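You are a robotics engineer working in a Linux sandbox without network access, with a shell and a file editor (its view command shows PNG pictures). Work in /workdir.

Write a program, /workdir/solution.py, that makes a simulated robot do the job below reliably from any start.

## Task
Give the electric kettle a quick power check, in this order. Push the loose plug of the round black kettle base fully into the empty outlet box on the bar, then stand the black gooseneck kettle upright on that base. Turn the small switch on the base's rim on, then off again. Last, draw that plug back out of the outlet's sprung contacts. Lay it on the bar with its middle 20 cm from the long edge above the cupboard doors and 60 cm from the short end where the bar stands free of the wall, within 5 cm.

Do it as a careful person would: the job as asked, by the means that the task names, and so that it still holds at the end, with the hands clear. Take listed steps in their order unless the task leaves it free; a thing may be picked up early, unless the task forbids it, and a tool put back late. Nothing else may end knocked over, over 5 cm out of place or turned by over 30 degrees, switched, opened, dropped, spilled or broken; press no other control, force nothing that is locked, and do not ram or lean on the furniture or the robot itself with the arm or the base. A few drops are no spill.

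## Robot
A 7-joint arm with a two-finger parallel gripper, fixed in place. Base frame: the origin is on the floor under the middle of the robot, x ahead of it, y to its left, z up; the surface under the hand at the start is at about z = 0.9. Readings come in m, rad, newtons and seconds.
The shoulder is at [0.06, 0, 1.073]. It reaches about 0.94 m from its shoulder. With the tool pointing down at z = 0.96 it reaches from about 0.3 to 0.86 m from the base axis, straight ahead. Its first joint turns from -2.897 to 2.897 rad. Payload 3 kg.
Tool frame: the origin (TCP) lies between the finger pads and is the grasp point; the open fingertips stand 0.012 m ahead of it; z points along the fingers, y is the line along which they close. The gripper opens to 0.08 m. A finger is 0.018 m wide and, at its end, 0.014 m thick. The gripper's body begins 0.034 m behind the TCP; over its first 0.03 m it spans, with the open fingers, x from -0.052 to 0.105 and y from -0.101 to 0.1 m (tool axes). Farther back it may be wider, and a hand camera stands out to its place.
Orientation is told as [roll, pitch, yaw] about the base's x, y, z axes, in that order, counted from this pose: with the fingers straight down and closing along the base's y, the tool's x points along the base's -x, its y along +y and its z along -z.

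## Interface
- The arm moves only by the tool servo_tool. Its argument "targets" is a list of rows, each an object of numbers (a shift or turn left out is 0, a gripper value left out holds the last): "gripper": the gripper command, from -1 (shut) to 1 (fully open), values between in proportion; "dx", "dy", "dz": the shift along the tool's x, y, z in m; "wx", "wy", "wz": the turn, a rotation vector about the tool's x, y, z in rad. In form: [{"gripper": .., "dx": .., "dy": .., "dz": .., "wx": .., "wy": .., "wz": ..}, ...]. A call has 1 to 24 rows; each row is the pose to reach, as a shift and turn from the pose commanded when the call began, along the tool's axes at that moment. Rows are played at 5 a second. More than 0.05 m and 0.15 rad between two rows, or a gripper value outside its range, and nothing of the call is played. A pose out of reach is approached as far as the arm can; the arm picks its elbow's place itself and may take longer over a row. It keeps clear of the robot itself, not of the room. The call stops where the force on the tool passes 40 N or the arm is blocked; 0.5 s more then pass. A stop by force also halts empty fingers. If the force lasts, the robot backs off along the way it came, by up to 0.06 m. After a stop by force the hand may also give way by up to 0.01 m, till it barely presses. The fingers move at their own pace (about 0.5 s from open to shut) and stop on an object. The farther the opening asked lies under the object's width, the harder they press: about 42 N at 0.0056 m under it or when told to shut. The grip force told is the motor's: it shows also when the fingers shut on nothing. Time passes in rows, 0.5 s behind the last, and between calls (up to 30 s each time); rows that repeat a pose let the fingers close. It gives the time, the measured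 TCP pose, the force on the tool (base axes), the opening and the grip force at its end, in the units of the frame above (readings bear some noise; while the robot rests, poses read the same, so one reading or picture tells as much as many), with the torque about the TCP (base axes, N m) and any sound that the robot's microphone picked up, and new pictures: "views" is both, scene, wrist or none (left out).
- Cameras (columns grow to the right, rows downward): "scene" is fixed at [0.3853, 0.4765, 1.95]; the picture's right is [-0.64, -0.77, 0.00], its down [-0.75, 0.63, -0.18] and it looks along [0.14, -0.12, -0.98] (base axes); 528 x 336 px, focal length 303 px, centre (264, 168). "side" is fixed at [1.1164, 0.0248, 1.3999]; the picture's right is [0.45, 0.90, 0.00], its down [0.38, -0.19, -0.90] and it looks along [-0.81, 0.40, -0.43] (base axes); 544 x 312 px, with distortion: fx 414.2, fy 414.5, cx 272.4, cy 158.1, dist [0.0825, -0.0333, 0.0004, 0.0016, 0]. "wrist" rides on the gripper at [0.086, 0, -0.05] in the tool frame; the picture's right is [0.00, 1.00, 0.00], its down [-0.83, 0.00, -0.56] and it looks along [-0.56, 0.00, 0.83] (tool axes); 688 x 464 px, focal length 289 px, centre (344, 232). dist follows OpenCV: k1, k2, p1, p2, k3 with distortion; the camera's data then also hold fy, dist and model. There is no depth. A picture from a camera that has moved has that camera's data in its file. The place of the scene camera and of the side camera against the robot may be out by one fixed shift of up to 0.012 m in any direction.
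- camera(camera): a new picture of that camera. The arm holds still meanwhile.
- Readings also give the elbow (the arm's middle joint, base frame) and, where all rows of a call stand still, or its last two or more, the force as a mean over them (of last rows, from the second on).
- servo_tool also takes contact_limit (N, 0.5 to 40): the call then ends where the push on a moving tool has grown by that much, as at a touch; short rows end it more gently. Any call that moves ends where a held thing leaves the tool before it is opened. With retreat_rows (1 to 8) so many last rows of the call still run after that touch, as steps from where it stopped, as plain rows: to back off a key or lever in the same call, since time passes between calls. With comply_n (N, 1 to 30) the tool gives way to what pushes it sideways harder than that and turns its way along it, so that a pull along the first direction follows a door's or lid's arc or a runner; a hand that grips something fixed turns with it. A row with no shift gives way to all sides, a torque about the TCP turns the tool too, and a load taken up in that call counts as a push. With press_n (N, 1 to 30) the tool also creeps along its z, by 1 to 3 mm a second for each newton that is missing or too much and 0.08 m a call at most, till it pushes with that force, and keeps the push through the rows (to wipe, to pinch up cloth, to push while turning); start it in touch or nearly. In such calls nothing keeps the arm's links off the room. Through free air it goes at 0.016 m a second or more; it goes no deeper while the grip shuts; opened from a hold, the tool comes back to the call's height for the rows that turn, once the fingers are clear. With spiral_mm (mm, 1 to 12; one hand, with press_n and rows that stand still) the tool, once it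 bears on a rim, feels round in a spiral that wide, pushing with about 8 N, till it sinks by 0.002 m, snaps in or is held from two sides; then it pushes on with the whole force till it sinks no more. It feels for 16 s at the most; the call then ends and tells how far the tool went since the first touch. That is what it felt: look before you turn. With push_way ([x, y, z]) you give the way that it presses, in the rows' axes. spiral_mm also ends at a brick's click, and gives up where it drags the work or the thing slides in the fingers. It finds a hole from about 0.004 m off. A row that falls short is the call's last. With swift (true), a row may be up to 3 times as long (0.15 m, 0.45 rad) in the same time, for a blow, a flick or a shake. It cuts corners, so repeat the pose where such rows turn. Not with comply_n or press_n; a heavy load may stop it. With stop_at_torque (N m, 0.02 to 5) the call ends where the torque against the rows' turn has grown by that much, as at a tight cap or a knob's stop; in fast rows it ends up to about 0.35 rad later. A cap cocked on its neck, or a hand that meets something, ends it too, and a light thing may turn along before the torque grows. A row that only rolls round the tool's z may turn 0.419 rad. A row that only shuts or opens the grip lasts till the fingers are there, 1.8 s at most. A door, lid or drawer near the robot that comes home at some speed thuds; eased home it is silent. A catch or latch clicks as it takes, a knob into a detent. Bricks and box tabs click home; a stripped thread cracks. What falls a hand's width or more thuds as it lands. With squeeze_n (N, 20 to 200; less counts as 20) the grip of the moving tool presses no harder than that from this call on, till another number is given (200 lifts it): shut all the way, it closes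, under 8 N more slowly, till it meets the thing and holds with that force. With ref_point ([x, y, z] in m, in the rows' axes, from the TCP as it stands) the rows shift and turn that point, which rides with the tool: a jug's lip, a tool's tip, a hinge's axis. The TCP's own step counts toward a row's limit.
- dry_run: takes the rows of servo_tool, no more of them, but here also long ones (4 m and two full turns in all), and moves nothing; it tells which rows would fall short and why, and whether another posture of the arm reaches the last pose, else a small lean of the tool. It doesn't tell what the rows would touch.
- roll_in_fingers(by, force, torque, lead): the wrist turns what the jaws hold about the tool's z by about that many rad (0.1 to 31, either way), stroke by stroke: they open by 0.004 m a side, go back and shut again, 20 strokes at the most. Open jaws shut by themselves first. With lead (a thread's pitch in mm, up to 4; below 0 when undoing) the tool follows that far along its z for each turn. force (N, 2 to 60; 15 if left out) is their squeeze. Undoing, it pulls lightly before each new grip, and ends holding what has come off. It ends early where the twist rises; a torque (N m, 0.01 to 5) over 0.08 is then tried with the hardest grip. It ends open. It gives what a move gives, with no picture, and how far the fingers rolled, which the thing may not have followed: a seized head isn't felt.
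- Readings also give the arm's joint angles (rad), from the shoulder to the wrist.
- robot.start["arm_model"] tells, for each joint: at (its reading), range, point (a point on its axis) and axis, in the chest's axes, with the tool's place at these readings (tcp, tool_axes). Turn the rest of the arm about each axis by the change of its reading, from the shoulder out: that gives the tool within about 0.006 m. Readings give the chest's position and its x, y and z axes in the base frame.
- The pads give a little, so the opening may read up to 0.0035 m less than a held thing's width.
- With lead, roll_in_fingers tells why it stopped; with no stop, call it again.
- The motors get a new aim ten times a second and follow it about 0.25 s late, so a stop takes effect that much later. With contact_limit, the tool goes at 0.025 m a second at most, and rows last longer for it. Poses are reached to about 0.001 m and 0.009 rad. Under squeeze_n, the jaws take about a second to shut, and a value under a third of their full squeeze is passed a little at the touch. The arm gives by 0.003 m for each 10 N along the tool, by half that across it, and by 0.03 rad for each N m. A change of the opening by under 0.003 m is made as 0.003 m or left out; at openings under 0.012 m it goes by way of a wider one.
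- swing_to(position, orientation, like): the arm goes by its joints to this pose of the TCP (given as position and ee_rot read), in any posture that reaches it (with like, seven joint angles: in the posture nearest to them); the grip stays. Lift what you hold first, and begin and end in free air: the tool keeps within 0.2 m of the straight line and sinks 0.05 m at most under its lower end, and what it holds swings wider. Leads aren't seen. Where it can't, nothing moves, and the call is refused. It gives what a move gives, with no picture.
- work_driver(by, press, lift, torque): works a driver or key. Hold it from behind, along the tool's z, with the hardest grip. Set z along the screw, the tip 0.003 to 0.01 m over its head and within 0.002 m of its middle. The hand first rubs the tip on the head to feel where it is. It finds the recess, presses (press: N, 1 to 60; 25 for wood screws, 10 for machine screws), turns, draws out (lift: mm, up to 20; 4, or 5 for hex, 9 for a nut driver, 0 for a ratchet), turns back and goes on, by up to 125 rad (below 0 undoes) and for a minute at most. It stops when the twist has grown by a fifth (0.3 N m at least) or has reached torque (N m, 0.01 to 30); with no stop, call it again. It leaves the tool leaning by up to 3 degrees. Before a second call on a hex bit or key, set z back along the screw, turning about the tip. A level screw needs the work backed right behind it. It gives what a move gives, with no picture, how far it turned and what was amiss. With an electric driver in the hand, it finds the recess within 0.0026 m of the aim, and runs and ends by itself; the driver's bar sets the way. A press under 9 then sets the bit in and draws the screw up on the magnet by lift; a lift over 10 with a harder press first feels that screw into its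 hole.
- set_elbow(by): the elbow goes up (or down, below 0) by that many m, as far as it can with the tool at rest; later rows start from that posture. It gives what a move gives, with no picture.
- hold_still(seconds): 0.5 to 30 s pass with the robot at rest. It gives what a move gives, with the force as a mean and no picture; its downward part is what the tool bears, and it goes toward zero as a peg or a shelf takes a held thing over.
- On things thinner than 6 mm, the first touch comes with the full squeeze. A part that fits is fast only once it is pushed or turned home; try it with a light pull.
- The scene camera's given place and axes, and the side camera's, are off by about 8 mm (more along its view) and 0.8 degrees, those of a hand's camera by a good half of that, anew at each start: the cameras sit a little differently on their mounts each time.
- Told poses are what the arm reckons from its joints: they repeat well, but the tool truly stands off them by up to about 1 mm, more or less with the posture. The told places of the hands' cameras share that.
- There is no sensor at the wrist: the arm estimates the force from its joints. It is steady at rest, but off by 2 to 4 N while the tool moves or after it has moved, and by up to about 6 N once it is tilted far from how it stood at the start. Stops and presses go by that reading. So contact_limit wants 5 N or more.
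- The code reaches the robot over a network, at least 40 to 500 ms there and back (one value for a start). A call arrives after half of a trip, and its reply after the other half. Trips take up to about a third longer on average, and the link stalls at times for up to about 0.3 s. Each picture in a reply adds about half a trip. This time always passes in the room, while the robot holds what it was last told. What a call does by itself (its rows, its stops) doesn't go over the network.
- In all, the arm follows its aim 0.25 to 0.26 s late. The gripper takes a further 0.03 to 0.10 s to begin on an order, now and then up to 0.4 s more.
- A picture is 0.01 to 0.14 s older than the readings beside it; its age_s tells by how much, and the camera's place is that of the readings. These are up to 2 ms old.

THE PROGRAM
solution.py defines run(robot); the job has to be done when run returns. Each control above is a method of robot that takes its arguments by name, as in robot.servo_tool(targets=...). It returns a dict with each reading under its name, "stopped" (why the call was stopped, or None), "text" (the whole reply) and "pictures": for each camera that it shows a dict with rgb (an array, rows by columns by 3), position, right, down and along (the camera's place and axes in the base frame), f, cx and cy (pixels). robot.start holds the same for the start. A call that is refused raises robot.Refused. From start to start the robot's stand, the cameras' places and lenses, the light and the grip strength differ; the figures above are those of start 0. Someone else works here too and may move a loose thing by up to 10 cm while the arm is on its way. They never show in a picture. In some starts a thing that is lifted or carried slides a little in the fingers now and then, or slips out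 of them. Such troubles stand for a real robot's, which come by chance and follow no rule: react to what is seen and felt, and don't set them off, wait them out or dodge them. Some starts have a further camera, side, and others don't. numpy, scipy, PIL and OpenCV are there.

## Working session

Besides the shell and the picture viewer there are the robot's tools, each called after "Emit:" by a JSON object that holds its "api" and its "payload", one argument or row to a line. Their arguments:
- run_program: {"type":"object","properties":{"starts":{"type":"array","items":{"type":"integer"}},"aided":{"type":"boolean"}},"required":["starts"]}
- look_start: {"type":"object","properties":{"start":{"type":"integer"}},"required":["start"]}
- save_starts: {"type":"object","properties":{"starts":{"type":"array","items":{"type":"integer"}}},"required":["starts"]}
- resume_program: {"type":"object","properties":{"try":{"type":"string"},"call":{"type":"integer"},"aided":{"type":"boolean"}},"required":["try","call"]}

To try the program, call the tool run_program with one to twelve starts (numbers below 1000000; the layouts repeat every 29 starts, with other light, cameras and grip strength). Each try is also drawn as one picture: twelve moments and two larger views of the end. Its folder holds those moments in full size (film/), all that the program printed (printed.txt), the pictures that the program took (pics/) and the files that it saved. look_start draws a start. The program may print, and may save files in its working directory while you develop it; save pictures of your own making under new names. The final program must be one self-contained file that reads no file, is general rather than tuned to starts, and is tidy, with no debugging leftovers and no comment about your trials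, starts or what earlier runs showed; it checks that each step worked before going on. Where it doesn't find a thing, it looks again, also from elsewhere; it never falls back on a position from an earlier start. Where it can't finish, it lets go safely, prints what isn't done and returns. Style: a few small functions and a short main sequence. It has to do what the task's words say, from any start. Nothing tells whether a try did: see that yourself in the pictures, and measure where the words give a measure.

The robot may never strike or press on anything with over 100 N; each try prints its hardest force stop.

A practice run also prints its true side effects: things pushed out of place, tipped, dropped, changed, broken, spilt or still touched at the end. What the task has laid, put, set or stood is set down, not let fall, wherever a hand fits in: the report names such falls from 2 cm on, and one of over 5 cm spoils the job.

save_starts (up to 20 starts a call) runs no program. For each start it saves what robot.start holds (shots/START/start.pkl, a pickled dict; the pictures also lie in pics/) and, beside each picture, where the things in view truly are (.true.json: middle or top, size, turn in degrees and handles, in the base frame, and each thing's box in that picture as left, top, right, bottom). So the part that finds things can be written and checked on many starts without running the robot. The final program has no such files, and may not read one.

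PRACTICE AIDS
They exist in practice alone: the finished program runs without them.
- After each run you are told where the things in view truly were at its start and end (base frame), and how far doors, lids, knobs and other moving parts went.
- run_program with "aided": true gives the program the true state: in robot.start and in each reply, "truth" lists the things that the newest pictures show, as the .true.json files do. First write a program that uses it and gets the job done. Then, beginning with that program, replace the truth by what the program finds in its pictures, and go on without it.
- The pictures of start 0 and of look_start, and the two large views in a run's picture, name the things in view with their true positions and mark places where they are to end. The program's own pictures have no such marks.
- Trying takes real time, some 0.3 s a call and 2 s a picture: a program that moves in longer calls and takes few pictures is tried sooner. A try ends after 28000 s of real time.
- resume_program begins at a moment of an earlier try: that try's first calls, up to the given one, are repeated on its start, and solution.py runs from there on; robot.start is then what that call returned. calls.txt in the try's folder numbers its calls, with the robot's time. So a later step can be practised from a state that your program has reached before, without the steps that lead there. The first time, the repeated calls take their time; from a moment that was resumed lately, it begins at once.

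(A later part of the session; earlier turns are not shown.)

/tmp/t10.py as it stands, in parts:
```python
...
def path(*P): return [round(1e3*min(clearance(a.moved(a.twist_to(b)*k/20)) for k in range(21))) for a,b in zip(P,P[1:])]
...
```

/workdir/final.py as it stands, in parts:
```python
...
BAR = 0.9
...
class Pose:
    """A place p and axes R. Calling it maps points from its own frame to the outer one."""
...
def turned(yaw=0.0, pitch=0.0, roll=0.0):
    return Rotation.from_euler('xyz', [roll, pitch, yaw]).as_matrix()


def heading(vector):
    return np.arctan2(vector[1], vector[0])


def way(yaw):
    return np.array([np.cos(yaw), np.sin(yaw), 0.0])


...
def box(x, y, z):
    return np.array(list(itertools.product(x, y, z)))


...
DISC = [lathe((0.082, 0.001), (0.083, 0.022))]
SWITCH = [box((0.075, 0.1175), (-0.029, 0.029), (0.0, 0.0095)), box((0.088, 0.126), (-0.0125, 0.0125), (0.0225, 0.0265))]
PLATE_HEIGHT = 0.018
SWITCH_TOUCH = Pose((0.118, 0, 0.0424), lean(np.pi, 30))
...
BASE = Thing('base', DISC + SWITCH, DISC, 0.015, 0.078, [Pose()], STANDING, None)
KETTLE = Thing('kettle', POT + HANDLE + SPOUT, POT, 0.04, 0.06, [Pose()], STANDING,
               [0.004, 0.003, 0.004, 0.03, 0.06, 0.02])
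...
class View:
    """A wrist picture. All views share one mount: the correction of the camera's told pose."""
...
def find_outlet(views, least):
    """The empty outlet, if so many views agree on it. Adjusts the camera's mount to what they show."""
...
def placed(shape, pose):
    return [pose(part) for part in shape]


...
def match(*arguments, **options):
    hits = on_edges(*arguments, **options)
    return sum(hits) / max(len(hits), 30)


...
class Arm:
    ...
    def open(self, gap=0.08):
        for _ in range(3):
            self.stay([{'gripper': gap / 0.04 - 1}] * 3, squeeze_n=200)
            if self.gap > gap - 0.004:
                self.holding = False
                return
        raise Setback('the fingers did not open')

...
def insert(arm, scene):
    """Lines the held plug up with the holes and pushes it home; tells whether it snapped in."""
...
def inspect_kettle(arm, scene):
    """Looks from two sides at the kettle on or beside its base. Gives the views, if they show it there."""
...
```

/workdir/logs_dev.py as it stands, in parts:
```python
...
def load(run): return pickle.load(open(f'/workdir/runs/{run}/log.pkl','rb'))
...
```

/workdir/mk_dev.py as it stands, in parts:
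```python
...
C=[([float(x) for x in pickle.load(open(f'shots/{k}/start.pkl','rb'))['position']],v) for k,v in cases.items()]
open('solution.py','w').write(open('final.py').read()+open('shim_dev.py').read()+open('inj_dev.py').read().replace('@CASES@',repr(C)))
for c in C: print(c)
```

```bash
cd /workdir && python - <<'EOF'
s=open('final.py').read()
old="SWITCH = [box((0.075, 0.1175), (-0.029, 0.029), (0.0, 0.0095)), box((0.088, 0.126), (-0.0125, 0.0125), (0.0225, 0.0265))]"
assert old in s
s=s.replace(old,"SWITCH = [box((0.075, 0.1175), (-0.029, 0.029), (0.0, 0.0095)),\n          box((0.088, 0.126), (-0.0125, 0.0125), (0.0225, 0.0265))]")
open('final.py','w').write(s)
EOF
cp final.py solution.py
cat > /tmp/marg.py <<'EOF'
import sys,pickle,glob,time
sys.path.insert(0,'/workdir')
from final import *
import final
from multiprocessing import Pool
def one(run):
    log=pickle.load(open(run+'/log.pkl','rb'))
    mount=np.zeros(6)
    def V(e): return View({**e[1],'pictures':e[2]},mount)
    sv=[V(e) for e in log if e[2] and e[0].startswith('survey')]
    try: find_outlet(sv[:5],3); find_outlet(sv,5)
    except Exception as ex: return run,str(ex)
    ins=[e for e in log if e[2] and 'inspect_kettle' in e[0]]
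    out=[]
    for a,b in zip(ins[::2],ins[1::2]):
        T={t['name']:t for t in b[1].get('truth',[])}
        if "kettle's base" not in T or 'gooseneck kettle' not in T: continue
        B=T["kettle's base"]; K=T['gooseneck kettle']
        top=np.array(B.get('top',B.get('centre')))
        base=Pose([top[0]+0.001,top[1]-0.001,BAR],turned(np.radians(B['yaw']+90)))
        kc=np.array(K['centre']); ky=np.radians(K['yaw']); kp=kc-way(ky)*0.0068
        sc=SimpleNamespace(base=base,kettle=Pose([kp[0]+0.002,kp[1]-0.002,BAR+PLATE_HEIGHT],turned(ky+0.03)))
        vs=iter([V(a),V(b)])
        arm=SimpleNamespace(look_at=lambda *x: next(vs))
        t=time.process_time(); views=inspect_kettle(arm,sc); t=time.process_time()-t
        if not views: out.append('NONE'); continue
        out.append('d=%.1f tilt=%.1f(%s) z=%.1f m=%.2f yawerr=%.1f %.1fs'%(norm((sc.kettle.p-sc.base.p)[:2])*1e3,np.degrees(np.arccos(sc.kettle.R[2,2])),K.get('tilt'),(sc.kettle.p[2]-BAR)*1e3,match(views,KETTLE.shape,sc.kettle,placed(BASE.shape,sc.base),within=3),np.degrees(heading(sc.kettle.R[:,0])-ky),t))
    return run,out
runs=sorted(r for r in glob.glob('/workdir/runs/02[3-6]_*'))
with Pool(4) as p:
    for r,o in p.imap(one,runs): print(r[-12:],o)
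EOF
OMP_NUM_THREADS=1 python /tmp/marg.py
```

```text
/023_start19 ['d=0.7 tilt=0.1(0) z=17.7 m=0.93 yawerr=0.1 2.2s']
/023_start20 ['d=1.8 tilt=0.2(0) z=17.8 m=0.93 yawerr=-0.2 2.4s']
/023_start21 []
/023_start22 []
/023_start23 ['d=0.3 tilt=0.2(0) z=18.6 m=0.93 yawerr=-0.0 2.0s']
/023_start24 ['d=0.6 tilt=0.2(0) z=17.5 m=0.93 yawerr=0.6 2.3s']
/023_start25 ['d=1.4 tilt=0.1(0) z=18.1 m=0.93 yawerr=-0.4 2.4s']
/023_start26 ['d=0.9 tilt=0.1(0) z=18.3 m=0.92 yawerr=-0.2 2.2s']multiprocessing.pool.RemoteTraceback: 
"""
Traceback (most recent call last):
  File "/tmp/marg.py", line 7, in one
    log=pickle.load(open(run+'/log.pkl','rb'))
                    ~~~~^^^^^^^^^^^^^^^^^^^^^
FileNotFoundError: [Errno 2] No such file or directory: '/workdir/runs/024_start22/log.pkl'
"""

The above exception was the direct cause of the following exception:

Traceback (most recent call last):
  File "/tmp/marg.py", line 31, in <module>
    for r,o in p.imap(one,runs): print(r[-12:],o)
               ~~~~~~^^^^^^^^^^
FileNotFoundError: [Errno 2] No such file or directory: '/workdir/runs/024_start22/log.pkl'
```

```bash
cd /workdir && sed -i "s/02\[3-6\]_/02[56]_/" /tmp/marg.py && OMP_NUM_THREADS=1 python /tmp/marg.py; cmp final.py solution.py && echo same
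```

```text
/025_start20 ['d=0.3 tilt=0.3(0) z=17.9 m=0.93 yawerr=0.1 2.4s', 'd=0.4 tilt=0.2(0) z=17.9 m=0.92 yawerr=0.2 2.2s']
/025_start21 ['d=1.4 tilt=0.1(0) z=18.8 m=0.92 yawerr=0.0 2.6s', 'd=1.3 tilt=0.2(0) z=18.9 m=0.93 yawerr=0.0 2.6s']
/025_start22 ['d=1.3 tilt=0.3(0) z=17.8 m=0.92 yawerr=-0.1 2.6s', 'd=1.4 tilt=0.3(0) z=17.9 m=0.93 yawerr=-0.1 2.4s']
/025_start26 ['d=0.7 tilt=0.1(0) z=18.4 m=0.92 yawerr=0.1 2.5s', 'd=0.7 tilt=0.1(0) z=18.5 m=0.92 yawerr=0.1 2.4s']
/025_start27 []
/025_start28 ['d=1.4 tilt=0.2(0) z=18.3 m=0.93 yawerr=-0.1 2.4s', 'd=1.4 tilt=0.3(0) z=17.9 m=0.93 yawerr=-0.0 2.1s']
/025_start29 ['d=1.0 tilt=0.2(0) z=17.9 m=0.94 yawerr=0.5 2.6s', 'd=0.9 tilt=0.1(0) z=18.0 m=0.93 yawerr=0.5 2.2s']
/025_start30 ['d=1.4 tilt=0.1(0) z=18.2 m=0.92 yawerr=0.7 2.5s', 'd=1.6 tilt=0.2(0) z=18.2 m=0.93 yawerr=0.7 2.3s']
/026_start27 ['d=0.9 tilt=0.0(0) z=18.3 m=0.93 yawerr=-0.3 2.5s', 'd=1.0 tilt=0.1(0) z=18.3 m=0.93 yawerr=-0.3 2.3s']
/026_start31 ['d=1.4 tilt=0.2(0) z=18.1 m=0.92 yawerr=-0.2 2.3s', 'd=1.5 tilt=0.2(0) z=17.8 m=0.92 yawerr=-0.2 2.3s']
/026_start32 ['d=134.2 tilt=12.1(12) z=13.1 m=0.90 yawerr=0.1 2.2s', 'd=1.7 tilt=0.7(0) z=18.2 m=0.90 yawerr=0.1 2.4s', 'd=1.3 tilt=0.1(0) z=17.6 m=0.90 yawerr=-0.2 2.3s']
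/026_start33 ['d=100.7 tilt=17.6(18) z=18.7 m=0.94 yawerr=0.4 2.0s', 'd=0.8 tilt=0.3(0) z=18.6 m=0.93 yawerr=0.1 2.4s', 'd=0.6 tilt=0.2(0) z=18.4 m=0.92 yawerr=0.1 2.3s']
/026_start34 ['d=56.2 tilt=5.9(6) z=24.6 m=0.92 yawerr=0.2 1.8s', 'd=0.6 tilt=0.2(0) z=18.1 m=0.92 yawerr=0.1 2.3s', 'd=0.4 tilt=0.1(0) z=18.2 m=0.92 yawerr=0.0 2.2s']
/026_start35 ['d=4.2 tilt=0.2(0) z=17.6 m=0.92 yawerr=0.3 2.2s', 'd=1.8 tilt=0.4(0) z=17.9 m=0.92 yawerr=0.4 2.3s', 'd=1.5 tilt=0.1(0) z=17.5 m=0.93 yawerr=0.2 2.3s']
/026_start36 ['d=4.3 tilt=0.1(0) z=18.1 m=0.93 yawerr=0.2 2.4s', 'd=0.6 tilt=0.4(0) z=18.0 m=0.93 yawerr=0.6 1.8s', 'd=0.7 tilt=0.3(0) z=18.0 m=0.93 yawerr=0.6 2.0s']
/026_start37 ['d=0.8 tilt=0.1(0) z=17.7 m=0.91 yawerr=0.3 2.4s', 'd=0.7 tilt=0.1(0) z=17.8 m=0.92 yawerr=0.3 1.9s']
same
```

Emit:
{"api": "run_program", "payload": {
  "starts": [113,114,115,116,117,118,119,120,121,122,123,124]
}}

```text
start 113: the program ran to its end; ended at 349 s after 150 calls; force stops 0; side effects: none; picture: runs/027_start113/film.png
truly, at the start (base frame, m): kettle base plug middle [0.6, 0.28, 0.921], turned 180.0 degrees; socket middle [0.726, 0.34, 0.962], turned -90.0 degrees; gooseneck kettle middle [0.42, 0.707, 0.975], turned 90.0 degrees; kettle's base top [0.435, 0.425, 0.918], turned 90.0 degrees; kettle switch middle [0.327, 0.425, 0.925], turned to -0.0 degrees (shut 0.0, open 14.0); kettle base middle [0.417, 0.425, 0.912], turned 90.0 degrees; kettle base cord middle [0.585, 0.384, 0.928]; kettle lid middle [0.42, 0.7, 1.059], turned 90.0 degrees
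truly, at the end (base frame, m): kettle base plug middle [0.492, 0.255, 0.919], turned 161.0 degrees; socket middle [0.726, 0.34, 0.962], turned -90.0 degrees; gooseneck kettle middle [0.442, 0.427, 0.993], turned 77.0 degrees; kettle's base top [0.441, 0.423, 0.918], turned 88.0 degrees; kettle switch middle [0.333, 0.426, 0.925], turned to -0.0 degrees (shut 0.0, open 14.0); kettle lid middle [0.441, 0.421, 1.077], turned 77.0 degrees; kettle base cord middle [0.548, 0.341, 0.917]; kettle base middle [0.423, 0.423, 0.912], turned 88.0 degrees; hopper lid middle [0.485, -0.16, 1.256], turned 90.0 degrees; dosing cup middle [0.35, -0.03, 0.925], turned 90.0 degrees; grinder switch middle [0.388, -0.16, 1.102], turned to 0.0 degrees (shut 0.0, open 60.0); burr grinder middle [0.463, -0.16, 1.074], turned 90.0 degrees; burr grinder plug middle [0.712, 0.02, 0.962], turned -90.0 degrees; burr grinder cord middle [0.633, -0.038, 0.906]; steel grounds cup middle [0.42, -0.16, 0.957], turned 90.0 degrees
truly, parts that move: kettle switch turns from 0 (shut) to 14 (open) degrees: -0 at the start, -0 to 14 on the way, -0 at the end; grinder switch turns from 0 (shut) to 60 (open) degrees: 0 at the start, 0 to 0 on the way, 0 at the end; dial turns from 0 (shut) to 355 (open) degrees: 0 at the start, 0 to 0 on the way, 0 at the end; cup cupboard door turns from 0 (shut) to 108 (open) degrees: 0 at the start, 0 to 0 on the way, 0 at the end
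Setback: the kettle is not in the hand
The power check is done.

start 114: the program ran to its end; ended at 320 s after 132 calls; force stops 0; side effects: none; picture: runs/027_start114/film.png
truly, at the start (base frame, m): kettle base plug middle [0.6, 0.28, 0.921], turned 180.0 degrees; socket middle [0.726, 0.34, 0.962], turned -90.0 degrees; gooseneck kettle middle [0.42, 0.707, 0.975], turned 90.0 degrees; kettle's base top [0.435, 0.425, 0.918], turned 90.0 degrees; kettle switch middle [0.327, 0.425, 0.925], turned to -0.0 degrees (shut 0.0, open 14.0); kettle base middle [0.417, 0.425, 0.912], turned 90.0 degrees
truly, at the end (base frame, m): kettle base plug middle [0.492, 0.253, 0.919], turned 162.0 degrees; socket middle [0.726, 0.34, 0.962], turned -90.0 degrees; gooseneck kettle middle [0.441, 0.429, 0.993], turned 78.0 degrees; kettle's base top [0.439, 0.424, 0.918], turned 88.0 degrees; kettle switch middle [0.331, 0.427, 0.925], turned to -0.0 degrees (shut 0.0, open 14.0); kettle lid middle [0.439, 0.423, 1.077], turned 78.0 degrees; kettle base cord middle [0.547, 0.341, 0.917]; kettle base middle [0.422, 0.425, 0.912], turned 88.0 degrees; hopper lid middle [0.485, -0.16, 1.256], turned 90.0 degrees; dosing cup middle [0.35, -0.03, 0.925], turned 90.0 degrees; burr grinder middle [0.463, -0.16, 1.074], turned 90.0 degrees; burr grinder plug middle [0.712, 0.02, 0.962], turned -90.0 degrees; burr grinder cord middle [0.633, -0.038, 0.906]; steel grounds cup middle [0.42, -0.16, 0.957], turned 90.0 degrees
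truly, parts that move: kettle switch turns from 0 (shut) to 14 (open) degrees: -0 at the start, -0 to 14 on the way, -0 at the end; grinder switch turns from 0 (shut) to 60 (open) degrees: 0 at the start, 0 to 0 on the way, 0 at the end; dial turns from 0 (shut) to 355 (open) degrees: 0 at the start, 0 to 0 on the way, 0 at the end; cup cupboard door turns from 0 (shut) to 108 (open) degrees: 0 at the start, 0 to 0 on the way, 0 at the end
The power check is done.

start 115: the program ran to its end; ended at 279 s after 132 calls; force stops 0; side effects: none; picture: runs/027_start115/film.png
truly, at the start (base frame, m): kettle base plug middle [0.6, 0.281, 0.921], turned 180.0 degrees; socket middle [0.726, 0.34, 0.962], turned -90.0 degrees; gooseneck kettle middle [0.42, 0.707, 0.975], turned 90.0 degrees; kettle's base top [0.435, 0.425, 0.918], turned 90.0 degrees; kettle switch middle [0.327, 0.425, 0.925], turned to -0.0 degrees (shut 0.0, open 14.0)
truly, at the end (base frame, m): kettle base plug middle [0.496, 0.254, 0.919], turned 163.0 degrees; socket middle [0.726, 0.34, 0.962], turned -90.0 degrees; gooseneck kettle middle [0.44, 0.431, 0.993], turned 77.0 degrees; kettle's base top [0.438, 0.424, 0.918], turned 89.0 degrees; kettle switch middle [0.33, 0.426, 0.925], turned to -0.0 degrees (shut 0.0, open 14.0); kettle lid middle [0.439, 0.424, 1.077], turned 77.0 degrees; kettle base cord middle [0.549, 0.343, 0.916]; kettle base middle [0.42, 0.425, 0.912], turned 89.0 degrees; dosing cup middle [0.35, -0.03, 0.925], turned 90.0 degrees; grinder switch middle [0.388, -0.16, 1.102], turned to 0.0 degrees (shut 0.0, open 60.0); burr grinder plug middle [0.712, 0.02, 0.962], turned -90.0 degrees; burr grinder middle [0.463, -0.16, 1.074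], turned 90.0 degrees; burr grinder cord middle [0.633, -0.038, 0.906]; steel grounds cup middle [0.42, -0.16, 0.957], turned 90.0 degrees
truly, parts that move: kettle switch turns from 0 (shut) to 14 (open) degrees: -0 at the start, -0 to 14 on the way, -0 at the end; grinder switch turns from 0 (shut) to 60 (open) degrees: 0 at the start, 0 to 0 on the way, 0 at the end; dial turns from 0 (shut) to 355 (open) degrees: 0 at the start, 0 to 0 on the way, 0 at the end; cup cupboard door turns from 0 (shut) to 108 (open) degrees: 0 at the start, 0 to 0 on the way, 0 at the end
The power check is done.

start 116: the program ran to its end; ended at 297 s after 132 calls; force stops 0; side effects: none; picture: runs/027_start116/film.png
truly, at the start (base frame, m): kettle base plug middle [0.65, 0.28, 0.921], turned 180.0 degrees; socket middle [0.776, 0.34, 0.962], turned -90.0 degrees; gooseneck kettle middle [0.47, 0.707, 0.975], turned 90.0 degrees; kettle's base top [0.485, 0.425, 0.918], turned 90.0 degrees; kettle switch middle [0.377, 0.425, 0.925], turned to -0.0 degrees (shut 0.0, open 14.0); kettle lid middle [0.47, 0.7, 1.059], turned 90.0 degrees
truly, at the end (base frame, m): kettle base plug middle [0.541, 0.253, 0.919], turned 162.0 degrees; socket middle [0.776, 0.34, 0.962], turned -90.0 degrees; gooseneck kettle middle [0.49, 0.43, 0.993], turned 76.0 degrees; kettle's base top [0.488, 0.424, 0.918], turned 89.0 degrees; kettle switch middle [0.38, 0.426, 0.925], turned to -0.0 degrees (shut 0.0, open 14.0); kettle lid middle [0.488, 0.424, 1.077], turned 76.0 degrees; kettle base cord middle [0.596, 0.341, 0.916]; kettle base middle [0.47, 0.424, 0.912], turned 89.0 degrees; hopper lid middle [0.535, -0.16, 1.256], turned 90.0 degrees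; burr grinder middle [0.513, -0.16, 1.074], turned 90.0 degrees; burr grinder plug middle [0.762, 0.02, 0.962], turned -90.0 degrees; burr grinder cord middle [0.683, -0.038, 0.906]; steel grounds cup middle [0.47, -0.16, 0.957], turned 90.0 degrees
truly, parts that move: kettle switch turns from 0 (shut) to 14 (open) degrees: -0 at the start, -0 to 14 on the way, -0 at the end; grinder switch turns from 0 (shut) to 60 (open) degrees: 0 at the start, 0 to 0 on the way, 0 at the end; dial turns from 0 (shut) to 355 (open) degrees: 0 at the start, 0 to 0 on the way, 0 at the end; cup cupboard door turns from 0 (shut) to 108 (open) degrees: 0 at the start, 0 to 0 on the way, 0 at the end
The power check is done.

start 117: the program ran to its end; ended at 278 s after 132 calls; force stops 0; side effects: none; picture: runs/027_start117/film.png
truly, at the start (base frame, m): kettle base plug middle [0.6, 0.331, 0.921], turned 180.0 degrees; socket middle [0.726, 0.39, 0.962], turned -90.0 degrees; gooseneck kettle middle [0.42, 0.757, 0.975], turned 90.0 degrees; kettle's base top [0.435, 0.475, 0.918], turned 90.0 degrees; kettle switch middle [0.327, 0.475, 0.925], turned to -0.0 degrees (shut 0.0, open 14.0)
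truly, at the end (base frame, m): kettle base plug middle [0.494, 0.304, 0.919], turned 163.0 degrees; socket middle [0.726, 0.39, 0.962], turned -90.0 degrees; gooseneck kettle middle [0.439, 0.479, 0.993], turned 83.0 degrees; kettle's base top [0.437, 0.474, 0.918], turned 89.0 degrees; kettle switch middle [0.33, 0.476, 0.925], turned to -0.0 degrees (shut 0.0, open 14.0); kettle lid middle [0.438, 0.473, 1.077], turned 83.0 degrees; kettle base cord middle [0.547, 0.393, 0.916]; hopper lid middle [0.485, -0.11, 1.256], turned 90.0 degrees; kettle base middle [0.42, 0.475, 0.912], turned 89.0 degrees; dosing cup middle [0.35, 0.02, 0.925], turned 90.0 degrees; burr grinder middle [0.463, -0.11, 1.074], turned 90.0 degrees; burr grinder plug middle [0.712, 0.07, 0.962], turned -90.0 degrees; burr grinder cord middle [0.633, 0.012, 0.906]; steel grounds cup middle [0.42, -0.11, 0.957], turned 90.0 degrees
truly, parts that move: kettle switch turns from 0 (shut) to 14 (open) degrees: -0 at the start, -0 to 14 on the way, -0 at the end; grinder switch turns from 0 (shut) to 60 (open) degrees: 0 at the start, 0 to 0 on the way, 0 at the end; dial turns from 0 (shut) to 355 (open) degrees: 0 at the start, 0 to 0 on the way, 0 at the end; cup cupboard door turns from 0 (shut) to 108 (open) degrees: 0 at the start, 0 to 0 on the way, 0 at the end
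The power check is done.

start 118: the program ran to its end; ended at 269 s after 132 calls; force stops 0; side effects: none; picture: runs/027_start118/film.png
truly, at the start (base frame, m): kettle base plug middle [0.6, 0.28, 0.921], turned 180.0 degrees; socket middle [0.726, 0.34, 0.962], turned -90.0 degrees; gooseneck kettle middle [0.42, 0.707, 0.975], turned 90.0 degrees; kettle's base top [0.435, 0.425, 0.918], turned 90.0 degrees; kettle switch middle [0.327, 0.425, 0.925], turned to -0.0 degrees (shut 0.0, open 14.0); kettle base middle [0.417, 0.425, 0.912], turned 90.0 degrees
truly, at the end (base frame, m): kettle base plug middle [0.492, 0.258, 0.919], turned 162.0 degrees; socket middle [0.726, 0.34, 0.962], turned -90.0 degrees; gooseneck kettle middle [0.439, 0.43, 0.993], turned 79.0 degrees; kettle's base top [0.438, 0.424, 0.918], turned 89.0 degrees; kettle switch middle [0.33, 0.427, 0.925], turned to -0.0 degrees (shut 0.0, open 14.0); kettle lid middle [0.438, 0.424, 1.077], turned 79.0 degrees; kettle base cord middle [0.548, 0.345, 0.916]; kettle base middle [0.421, 0.425, 0.912], turned 89.0 degrees; hopper lid middle [0.485, -0.16, 1.256], turned 90.0 degrees; dosing cup middle [0.35, -0.03, 0.925], turned 90.0 degrees; grinder switch middle [0.388, -0.16, 1.102], turned to 0.0 degrees (shut 0.0, open 60.0); burr grinder plug middle [0.712, 0.02, 0.962], turned -90.0 degrees; burr grinder middle [0.463, -0.16, 1.074], turned 90.0 degrees; burr grinder cord middle [0.633, -0.038, 0.906]; steel grounds cup middle [0.42, -0.16, 0.957], turned 90.0 degrees
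truly, parts that move: kettle switch turns from 0 (shut) to 14 (open) degrees: -0 at the start, -0 to 14 on the way, -0 at the end; grinder switch turns from 0 (shut) to 60 (open) degrees: 0 at the start, 0 to 0 on the way, 0 at the end; dial turns from 0 (shut) to 355 (open) degrees: 0 at the start, 0 to 0 on the way, 0 at the end; cup cupboard door turns from 0 (shut) to 108 (open) degrees: 0 at the start, 0 to 0 on the way, 0 at the end
The power check is done.

start 119: the program ran to its end; ended at 283 s after 132 calls; force stops 0; side effects: none; picture: runs/027_start119/film.png
truly, at the start (base frame, m): kettle base plug middle [0.65, 0.28, 0.921], turned 180.0 degrees; socket middle [0.776, 0.34, 0.962], turned -90.0 degrees; gooseneck kettle middle [0.47, 0.707, 0.975], turned 90.0 degrees; kettle's base top [0.485, 0.425, 0.918], turned 90.0 degrees; kettle switch middle [0.377, 0.425, 0.925], turned to -0.0 degrees (shut 0.0, open 14.0); kettle lid middle [0.47, 0.7, 1.059], turned 90.0 degrees; kettle base middle [0.467, 0.425, 0.912], turned 90.0 degrees
truly, at the end (base frame, m): kettle base plug middle [0.542, 0.257, 0.919], turned 162.0 degrees; socket middle [0.776, 0.34, 0.962], turned -90.0 degrees; gooseneck kettle middle [0.489, 0.43, 0.993], turned 73.0 degrees; kettle's base top [0.487, 0.424, 0.918], turned 89.0 degrees; kettle switch middle [0.379, 0.427, 0.925], turned to -0.0 degrees (shut 0.0, open 14.0); kettle lid middle [0.487, 0.423, 1.077], turned 73.0 degrees; kettle base cord middle [0.597, 0.344, 0.917]; kettle base middle [0.47, 0.425, 0.912], turned 89.0 degrees; hopper lid middle [0.535, -0.16, 1.256], turned 90.0 degrees; dosing cup middle [0.4, -0.03, 0.925], turned 90.0 degrees; grinder switch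 middle [0.438, -0.16, 1.102], turned to 0.0 degrees (shut 0.0, open 60.0); burr grinder plug middle [0.762, 0.02, 0.962], turned -90.0 degrees; burr grinder middle [0.513, -0.16, 1.074], turned 90.0 degrees; burr grinder cord middle [0.683, -0.038, 0.906]; steel grounds cup middle [0.47, -0.16, 0.957], turned 90.0 degrees
truly, parts that move: kettle switch turns from 0 (shut) to 14 (open) degrees: -0 at the start, -0 to 14 on the way, -0 at the end; grinder switch turns from 0 (shut) to 60 (open) degrees: 0 at the start, 0 to 0 on the way, 0 at the end; dial turns from 0 (shut) to 355 (open) degrees: 0 at the start, 0 to 0 on the way, 0 at the end; cup cupboard door turns from 0 (shut) to 108 (open) degrees: 0 at the start, 0 to 0 on the way, 0 at the end
The power check is done.

start 120: the program ran to its end; ended at 291 s after 132 calls; force stops 0; side effects: none; picture: runs/027_start120/film.png
truly, at the start (base frame, m): kettle base plug middle [0.6, 0.33, 0.921], turned 180.0 degrees; socket middle [0.726, 0.39, 0.962], turned -90.0 degrees; gooseneck kettle middle [0.42, 0.757, 0.975], turned 90.0 degrees; kettle's base top [0.435, 0.475, 0.918], turned 90.0 degrees; kettle switch middle [0.327, 0.475, 0.925], turned to -0.0 degrees (shut 0.0, open 14.0); kettle base middle [0.417, 0.475, 0.912], turned 90.0 degrees
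truly, at the end (base frame, m): kettle base plug middle [0.491, 0.305, 0.919], turned 162.0 degrees; socket middle [0.726, 0.39, 0.962], turned -90.0 degrees; gooseneck kettle middle [0.439, 0.479, 0.993], turned 80.0 degrees; kettle's base top [0.438, 0.474, 0.918], turned 89.0 degrees; kettle switch middle [0.33, 0.475, 0.925], turned to -0.0 degrees (shut 0.0, open 14.0); kettle lid middle [0.437, 0.473, 1.077], turned 80.0 degrees; kettle base cord middle [0.547, 0.393, 0.916]; hopper lid middle [0.485, -0.11, 1.256], turned 90.0 degrees; kettle base middle [0.42, 0.474, 0.912], turned 89.0 degrees; dosing cup middle [0.35, 0.02, 0.925], turned 90.0 degrees; burr grinder middle [0.463, -0.11, 1.074], turned 90.0 degrees; burr grinder plug middle [0.712, 0.07, 0.962], turned -90.0 degrees; burr grinder cord middle [0.633, 0.012, 0.906]
truly, parts that move: kettle switch turns from 0 (shut) to 14 (open) degrees: -0 at the start, -0 to 14 on the way, -0 at the end; grinder switch turns from 0 (shut) to 60 (open) degrees: 0 at the start, 0 to 0 on the way, 0 at the end; dial turns from 0 (shut) to 355 (open) degrees: 0 at the start, 0 to 0 on the way, 0 at the end; cup cupboard door turns from 0 (shut) to 108 (open) degrees: 0 at the start, 0 to 0 on the way, 0 at the end
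The power check is done.

start 121: the program ran to its end; ended at 305 s after 132 calls; force stops 0; side effects: none; picture: runs/027_start121/film.png
truly, at the start (base frame, m): kettle base plug middle [0.6, 0.28, 0.921], turned 180.0 degrees; socket middle [0.726, 0.34, 0.962], turned -90.0 degrees; gooseneck kettle middle [0.42, 0.707, 0.975], turned 90.0 degrees; kettle's base top [0.435, 0.425, 0.918], turned 90.0 degrees; kettle switch middle [0.327, 0.425, 0.925], turned to -0.0 degrees (shut 0.0, open 14.0); hopper lid middle [0.485, -0.16, 1.256], turned 90.0 degrees; grinder switch middle [0.388, -0.16, 1.102], turned to 0.0 degrees (shut 0.0, open 60.0); burr grinder middle [0.463, -0.16, 1.074], turned 90.0 degrees; dosing cup middle [0.35, -0.03, 0.925], turned 90.0 degrees; steel grounds cup middle [0.42, -0.16, 0.957], turned 90.0 degrees; burr grinder plug middle [0.712, 0.02, 0.962], turned -90.0 degrees; burr grinder cord middle [0.633, -0.038, 0.906]
truly, at the end (base frame, m): kettle base plug middle [0.493, 0.254, 0.919], turned 163.0 degrees; socket middle [0.726, 0.34, 0.962], turned -90.0 degrees; gooseneck kettle middle [0.44, 0.429, 0.993], turned 79.0 degrees; kettle's base top [0.438, 0.424, 0.918], turned 89.0 degrees; kettle switch middle [0.33, 0.425, 0.925], turned to -0.0 degrees (shut 0.0, open 14.0); kettle lid middle [0.439, 0.422, 1.077], turned 79.0 degrees; kettle base cord middle [0.547, 0.343, 0.917]; kettle base middle [0.421, 0.424, 0.912], turned 89.0 degrees; hopper lid middle [0.485, -0.16, 1.256], turned 90.0 degrees; dosing cup middle [0.35, -0.03, 0.925], turned 90.0 degrees; grinder switch middle [0.388, -0.16, 1.102], turned to 0.0 degrees (shut 0.0, open 60.0); burr grinder middle [0.463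, -0.16, 1.074], turned 90.0 degrees; burr grinder plug middle [0.712, 0.02, 0.962], turned -90.0 degrees; burr grinder cord middle [0.633, -0.038, 0.906]; steel grounds cup middle [0.42, -0.16, 0.957], turned 90.0 degrees
truly, parts that move: kettle switch turns from 0 (shut) to 14 (open) degrees: -0 at the start, -0 to 14 on the way, -0 at the end; grinder switch turns from 0 (shut) to 60 (open) degrees: 0 at the start, 0 to 0 on the way, 0 at the end; dial turns from 0 (shut) to 355 (open) degrees: 0 at the start, 0 to 0 on the way, 0 at the end; cup cupboard door turns from 0 (shut) to 108 (open) degrees: 0 at the start, 0 to 0 on the way, 0 at the end
The power check is done.

start 122: the program ran to its end; ended at 384 s after 168 calls; force stops 0; side effects: none; picture: runs/027_start122/film.png
truly, at the start (base frame, m): kettle base plug middle [0.65, 0.28, 0.921], turned 180.0 degrees; socket middle [0.776, 0.34, 0.962], turned -90.0 degrees; gooseneck kettle middle [0.47, 0.707, 0.975], turned 90.0 degrees; kettle's base top [0.485, 0.425, 0.918], turned 90.0 degrees; kettle switch middle [0.377, 0.425, 0.925], turned to -0.0 degrees (shut 0.0, open 14.0)
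truly, at the end (base frame, m): kettle base plug middle [0.544, 0.253, 0.919], turned 166.0 degrees; socket middle [0.776, 0.34, 0.962], turned -90.0 degrees; gooseneck kettle middle [0.489, 0.43, 0.993], turned 77.0 degrees; kettle's base top [0.488, 0.424, 0.918], turned 89.0 degrees; kettle switch middle [0.38, 0.426, 0.925], turned to -0.0 degrees (shut 0.0, open 14.0); kettle lid middle [0.488, 0.424, 1.077], turned 77.0 degrees; kettle base cord middle [0.596, 0.342, 0.916]; kettle base middle [0.47, 0.424, 0.912], turned 89.0 degrees; hopper lid middle [0.535, -0.16, 1.256], turned 90.0 degrees; dosing cup middle [0.4, -0.03, 0.925], turned 90.0 degrees; grinder switch middle [0.438, -0.16, 1.102], turned to 0.0 degrees (shut 0.0, open 60.0); burr grinder middle [0.513, -0.16, 1.074], turned 90.0 degrees; burr grinder plug middle [0.762, 0.02, 0.962], turned -90.0 degrees; burr grinder cord middle [0.683, -0.038, 0.906]; steel grounds cup middle [0.47, -0.16, 0.957], turned 90.0 degrees
truly, parts that move: kettle switch turns from 0 (shut) to 14 (open) degrees: -0 at the start, -0 to 14 on the way, -0 at the end; grinder switch turns from 0 (shut) to 60 (open) degrees: 0 at the start, 0 to 0 on the way, 0 at the end; dial turns from 0 (shut) to 355 (open) degrees: 0 at the start, 0 to 0 on the way, 0 at the end; cup cupboard door turns from 0 (shut) to 108 (open) degrees: 0 at the start, 0 to 0 on the way, 0 at the end
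Setback: the plug did not go in
The power check is done.

start 123: the program ran to its end; ended at 301 s after 132 calls; force stops 0; side effects: none; picture: runs/027_start123/film.png
truly, at the start (base frame, m): kettle base plug middle [0.6, 0.33, 0.921], turned 180.0 degrees; socket middle [0.726, 0.39, 0.962], turned -90.0 degrees; gooseneck kettle middle [0.42, 0.757, 0.975], turned 90.0 degrees; kettle's base top [0.435, 0.475, 0.918], turned 90.0 degrees; kettle switch middle [0.327, 0.475, 0.925], turned to -0.0 degrees (shut 0.0, open 14.0); kettle base middle [0.417, 0.475, 0.912], turned 90.0 degrees
truly, at the end (base frame, m): kettle base plug middle [0.496, 0.305, 0.919], turned 163.0 degrees; socket middle [0.726, 0.39, 0.962], turned -90.0 degrees; gooseneck kettle middle [0.438, 0.479, 0.993], turned 84.0 degrees; kettle's base top [0.438, 0.474, 0.918], turned 89.0 degrees; kettle switch middle [0.33, 0.476, 0.925], turned to -0.0 degrees (shut 0.0, open 14.0); kettle lid middle [0.438, 0.473, 1.077], turned 84.0 degrees; kettle base cord middle [0.549, 0.394, 0.917]; hopper lid middle [0.485, -0.11, 1.256], turned 90.0 degrees; kettle base middle [0.42, 0.474, 0.912], turned 89.0 degrees; dosing cup middle [0.35, 0.02, 0.925], turned 90.0 degrees; grinder switch middle [0.388, -0.11, 1.102], turned to 0.0 degrees (shut 0.0, open 60.0); burr grinder plug middle [0.712, 0.07, 0.962], turned -90.0 degrees; burr grinder middle [0.463, -0.11, 1.074], turned 90.0 degrees; burr grinder cord middle [0.633, 0.012, 0.906]; steel grounds cup middle [0.42, -0.11, 0.957], turned 90.0 degrees
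truly, parts that move: kettle switch turns from 0 (shut) to 14 (open) degrees: -0 at the start, -0 to 14 on the way, -0 at the end; grinder switch turns from 0 (shut) to 60 (open) degrees: 0 at the start, 0 to 0 on the way, 0 at the end; dial turns from 0 (shut) to 355 (open) degrees: 0 at the start, 0 to 0 on the way, 0 at the end; cup cupboard door turns from 0 (shut) to 108 (open) degrees: 0 at the start, 0 to 0 on the way, 0 at the end
The power check is done.

start 124: the program ran to its end; ended at 281 s after 132 calls; force stops 0; side effects: none; picture: runs/027_start124/film.png
truly, at the start (base frame, m): kettle base plug middle [0.6, 0.28, 0.921], turned 180.0 degrees; socket middle [0.726, 0.34, 0.962], turned -90.0 degrees; gooseneck kettle middle [0.42, 0.707, 0.975], turned 90.0 degrees; kettle's base top [0.435, 0.425, 0.918], turned 90.0 degrees; kettle switch middle [0.327, 0.425, 0.925], turned to -0.0 degrees (shut 0.0, open 14.0); kettle base middle [0.417, 0.425, 0.912], turned 90.0 degrees; kettle lid middle [0.42, 0.7, 1.059], turned 90.0 degrees
truly, at the end (base frame, m): kettle base plug middle [0.491, 0.256, 0.919], turned 162.0 degrees; socket middle [0.726, 0.34, 0.962], turned -90.0 degrees; gooseneck kettle middle [0.438, 0.43, 0.993], turned 83.0 degrees; kettle's base top [0.437, 0.424, 0.918], turned 89.0 degrees; kettle switch middle [0.33, 0.427, 0.925], turned to -0.0 degrees (shut 0.0, open 14.0); kettle lid middle [0.437, 0.424, 1.077], turned 83.0 degrees; kettle base cord middle [0.546, 0.344, 0.917]; kettle base middle [0.42, 0.425, 0.912], turned 89.0 degrees; dosing cup middle [0.35, -0.03, 0.925], turned 90.0 degrees; grinder switch middle [0.388, -0.16, 1.102], turned to 0.0 degrees (shut 0.0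, open 60.0); burr grinder plug middle [0.712, 0.02, 0.962], turned -90.0 degrees; burr grinder middle [0.463, -0.16, 1.074], turned 90.0 degrees; burr grinder cord middle [0.633, -0.038, 0.906]; steel grounds cup middle [0.42, -0.16, 0.957], turned 90.0 degrees
truly, parts that move: kettle switch turns from 0 (shut) to 14 (open) degrees: -0 at the start, -0 to 14 on the way, -0 at the end; grinder switch turns from 0 (shut) to 60 (open) degrees: 0 at the start, 0 to 0 on the way, 0 at the end; dial turns from 0 (shut) to 355 (open) degrees: 0 at the start, 0 to 0 on the way, 0 at the end; cup cupboard door turns from 0 (shut) to 108 (open) degrees: 0 at the start, 0 to 0 on the way, 0 at the end
The power check is done.
```

```bash
cd /workdir && cmp final.py solution.py && echo same; ls runs/027_start113 runs/027_start113/pics | head -70; sed -n 1,3p runs/027_start113/calls.txt | cut -c1-400; sed -n 54,80p runs/027_start113/calls.txt | cut -c1-330
```

```text
same
runs/027_start113:
calls.txt
film
film.png
pics
printed.txt
solution.py

runs/027_start113/pics:
000_scene.json
000_scene.png
000_side.json
000_side.png
000_wrist.json
000_wrist.png
003_wrist.json
003_wrist.png
006_wrist.json
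006_wrist.png
009_wrist.json
009_wrist.png
011_wrist.json
011_wrist.png
014_wrist.json
014_wrist.png
016_wrist.json
016_wrist.png
019_wrist.json
019_wrist.png
026_wrist.json
026_wrist.png
028_wrist.json
028_wrist.png
034_wrist.json
034_wrist.png
037_wrist.json
037_wrist.png
043_wrist.json
043_wrist.png
046_wrist.json
046_wrist.png
054_wrist.json
054_wrist.png
062_wrist.json
062_wrist.png
064_wrist.json
064_wrist.png
067_wrist.json
067_wrist.png
069_wrist.json
069_wrist.png
073_wrist.json
073_wrist.png
076_wrist.json
076_wrist.png
081_wrist.json
081_wrist.png
097_wrist.json
097_wrist.png
099_wrist.json
099_wrist.png
103_wrist.json
103_wrist.png
106_wrist.json
106_wrist.png
109_wrist.json
109_wrist.png
116_wrist.json
116_wrist.png
118_wrist.json
1 1.5 s servo_tool
2 4.1 s servo_tool
3 5.1 s servo_tool
54 135.6 s swing_to
55 142.5 s servo_tool
56 143.5 s servo_tool
57 148.0 s servo_tool
58 149.0 s servo_tool
59 151.2 s servo_tool
60 152.8 s servo_tool
61 154.3 s servo_tool
62 156.0 s servo_tool
63 159.4 s servo_tool
64 161.2 s servo_tool
65 162.8 s servo_tool
66 164.4 s servo_tool
67 166.0 s servo_tool
68 167.4 s servo_tool
69 170.3 s servo_tool
70 171.7 s servo_tool
71 173.6 s servo_tool
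72 175.0 s servo_tool
73 177.9 s swing_to
74 179.7 s servo_tool
75 180.7 s servo_tool
76 183.6 s servo_tool
77 184.6 s servo_tool
78 190.8 s swing_to
79 197.7 s servo_tool
80 198.7 s servo_tool
```

```bash
cd /workdir && sed -n 20,52p runs/027_start122/calls.txt | cut -c1-330; ls runs/027_start122/pics | head -60; cat off_dev.py; cat mont.py
```

```text
20 50.8 s servo_tool
21 53.0 s servo_tool
22 53.7 s servo_tool
23 57.1 s servo_tool
24 58.9 s swing_to
25 66.2 s servo_tool
26 67.0 s servo_tool
27 71.3 s servo_tool
28 72.0 s servo_tool
29 73.6 s servo_tool
30 75.0 s servo_tool
31 78.5 s servo_tool
32 83.1 s servo_tool
33 83.8 s servo_tool
34 86.8 s servo_tool
35 87.5 s servo_tool
36 89.9 s servo_tool
37 91.4 s servo_tool
38 108.3 s servo_tool
39 110.7 s servo_tool
40 111.4 s servo_tool
41 114.4 s servo_tool
42 115.2 s servo_tool
43 117.5 s servo_tool
44 118.9 s servo_tool
45 135.8 s servo_tool
46 138.0 s servo_tool
47 142.5 s servo_tool
48 146.1 s servo_tool
49 148.1 s servo_tool
50 149.5 s servo_tool
51 150.7 s servo_tool
52 152.6 s servo_tool
000_scene.json
000_scene.png
000_side.json
000_side.png
000_wrist.json
000_wrist.png
003_wrist.json
003_wrist.png
006_wrist.json
006_wrist.png
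008_wrist.json
008_wrist.png
011_wrist.json
011_wrist.png
013_wrist.json
013_wrist.png
016_wrist.json
016_wrist.png
019_wrist.json
019_wrist.png
026_wrist.json
026_wrist.png
028_wrist.json
028_wrist.png
034_wrist.json
034_wrist.png
037_wrist.json
037_wrist.png
043_wrist.json
043_wrist.png
046_wrist.json
046_wrist.png
053_wrist.json
053_wrist.png
056_wrist.json
056_wrist.png
073_wrist.json
073_wrist.png
075_wrist.json
075_wrist.png
081_wrist.json
081_wrist.png
083_wrist.json
083_wrist.png
089_wrist.json
089_wrist.png
091_wrist.json
091_wrist.png
099_wrist.json
099_wrist.png
106_wrist.json
106_wrist.png
108_wrist.json
108_wrist.png
110_wrist.json
110_wrist.png
113_wrist.json
113_wrist.png
117_wrist.json
117_wrist.png
import sys, json, glob, importlib, os
sys.path.insert(0,'/workdir')
import numpy as np, cv2
from scipy.spatial.transform import Rotation
F=importlib.import_module(os.environ.get('MOD','final'))
np.set_printoptions(precision=3,suppress=True,linewidth=200)
def pic(path):
    j=json.load(open(path[:-4]+'.json')); j['rgb']=cv2.imread(path)[:,:,::-1]; return j
_right=np.array([0,1.,0]); _al=np.array([-0.56,0,0.83]); _al/=np.linalg.norm(_al)
def lens_of(run):
    return F.Pose([0.086,0,-0.05],np.c_[_right,np.cross(_al,_right),_al])
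def views(run,gap=0.08):
    m=np.zeros(6); out=[]
    for f in sorted(glob.glob(f'/workdir/runs/{run}/pics/*_wrist.png')):
        p=pic(f); tool=F.camera_pose(p)@lens_of(run).inverse()
        r={'pictures':{'wrist':p},'position':tool.p,'ee_rot':Rotation.from_matrix(tool.R@F.lean()).as_euler('xyz'),'finger_gap':gap}
        v=F.View(r,m); v.name=os.path.basename(f)[:3]; v.rgb=p['rgb']; v.tool=tool; out.append(v)
    return out,m
import sys
from PIL import Image, ImageDraw
out=sys.argv[1]; cols=int(sys.argv[2]); fs=sys.argv[3:]
ims=[Image.open(f).convert('RGB') for f in fs]
w=max(i.width for i in ims); h=max(i.height for i in ims)
W=Image.new('RGB',(w*cols,h*((len(ims)+cols-1)//cols)))
for k,(i,f) in enumerate(zip(ims,fs)):
    ImageDraw.Draw(i).text((4,4),'/'.join(f.split('/')[-3:]),fill=(255,255,0)); W.paste(i,((k%cols)*w,(k//cols)*h))
W.save(out)
```

```bash
cd /workdir && python mont.py /tmp/a.png 2 runs/027_start122/pics/{037,043,046,053,056,091}_wrist.png; ls runs/027_start122/pics | grep wrist.png | tr '\n' ' '; cat runs/027_start122/pics/046_wrist.json
```

```text
000_wrist.png 003_wrist.png 006_wrist.png 008_wrist.png 011_wrist.png 013_wrist.png 016_wrist.png 019_wrist.png 026_wrist.png 028_wrist.png 034_wrist.png 037_wrist.png 043_wrist.png 046_wrist.png 053_wrist.png 056_wrist.png 073_wrist.png 075_wrist.png 081_wrist.png 083_wrist.png 089_wrist.png 091_wrist.png 099_wrist.png 106_wrist.png 108_wrist.png 110_wrist.png 113_wrist.png 117_wrist.png 119_wrist.png 123_wrist.png 135_wrist.png 138_wrist.png 148_wrist.png 150_wrist.png 155_wrist.png 158_wrist.png 195_wrist.png 197_wrist.png {"position": [0.7116, 0.3407, 1.0705], "right": [0.0122, -0.9999, -0.0003], "down": [-0.9009, -0.0109, -0.434], "along": [0.434, 0.0055, -0.9009], "f": 289.1, "cx": 344.0, "cy":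 232.0, "age_s": 0.048}
```

View /tmp/a.png

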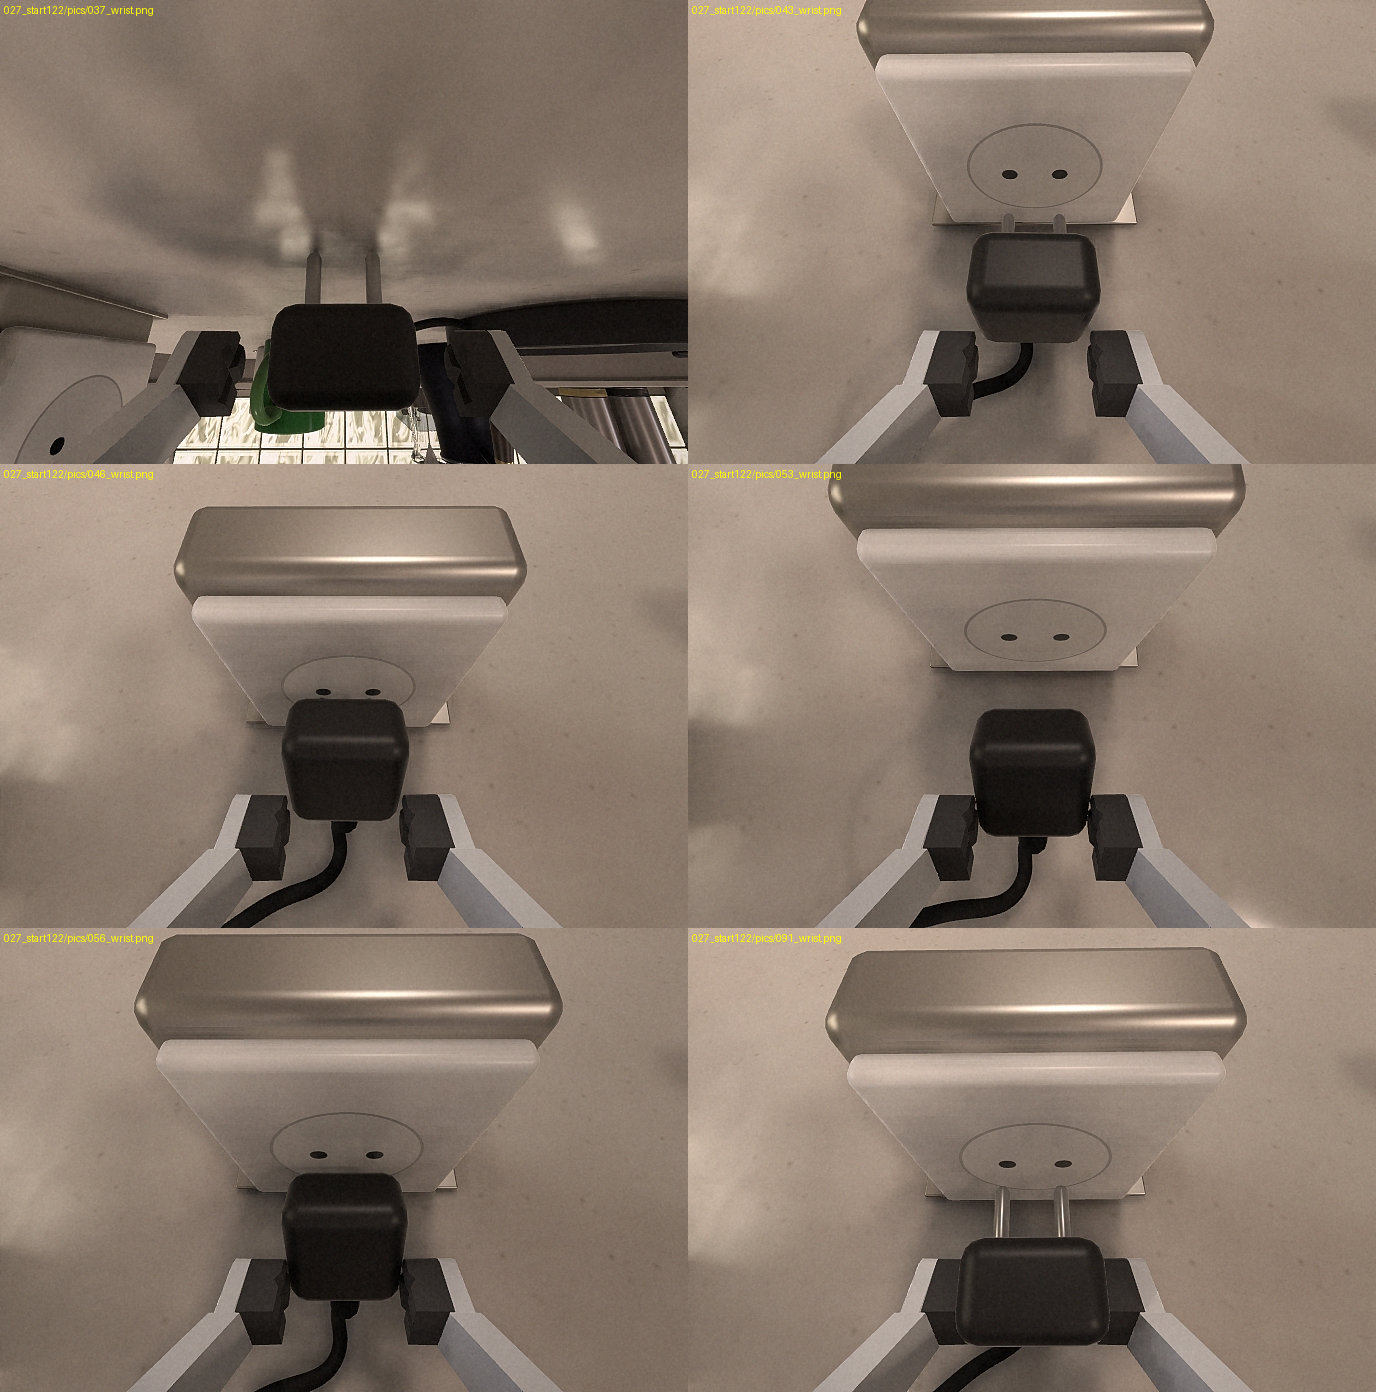

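```bash
cd /workdir && cp final.py good2_dev.py && cat final.py shim_dev.py > solution.py && python mont.py /tmp/b.png 2 runs/027_start113/pics/{076,081,097,099}_wrist.png
```

```text
(no output)
```

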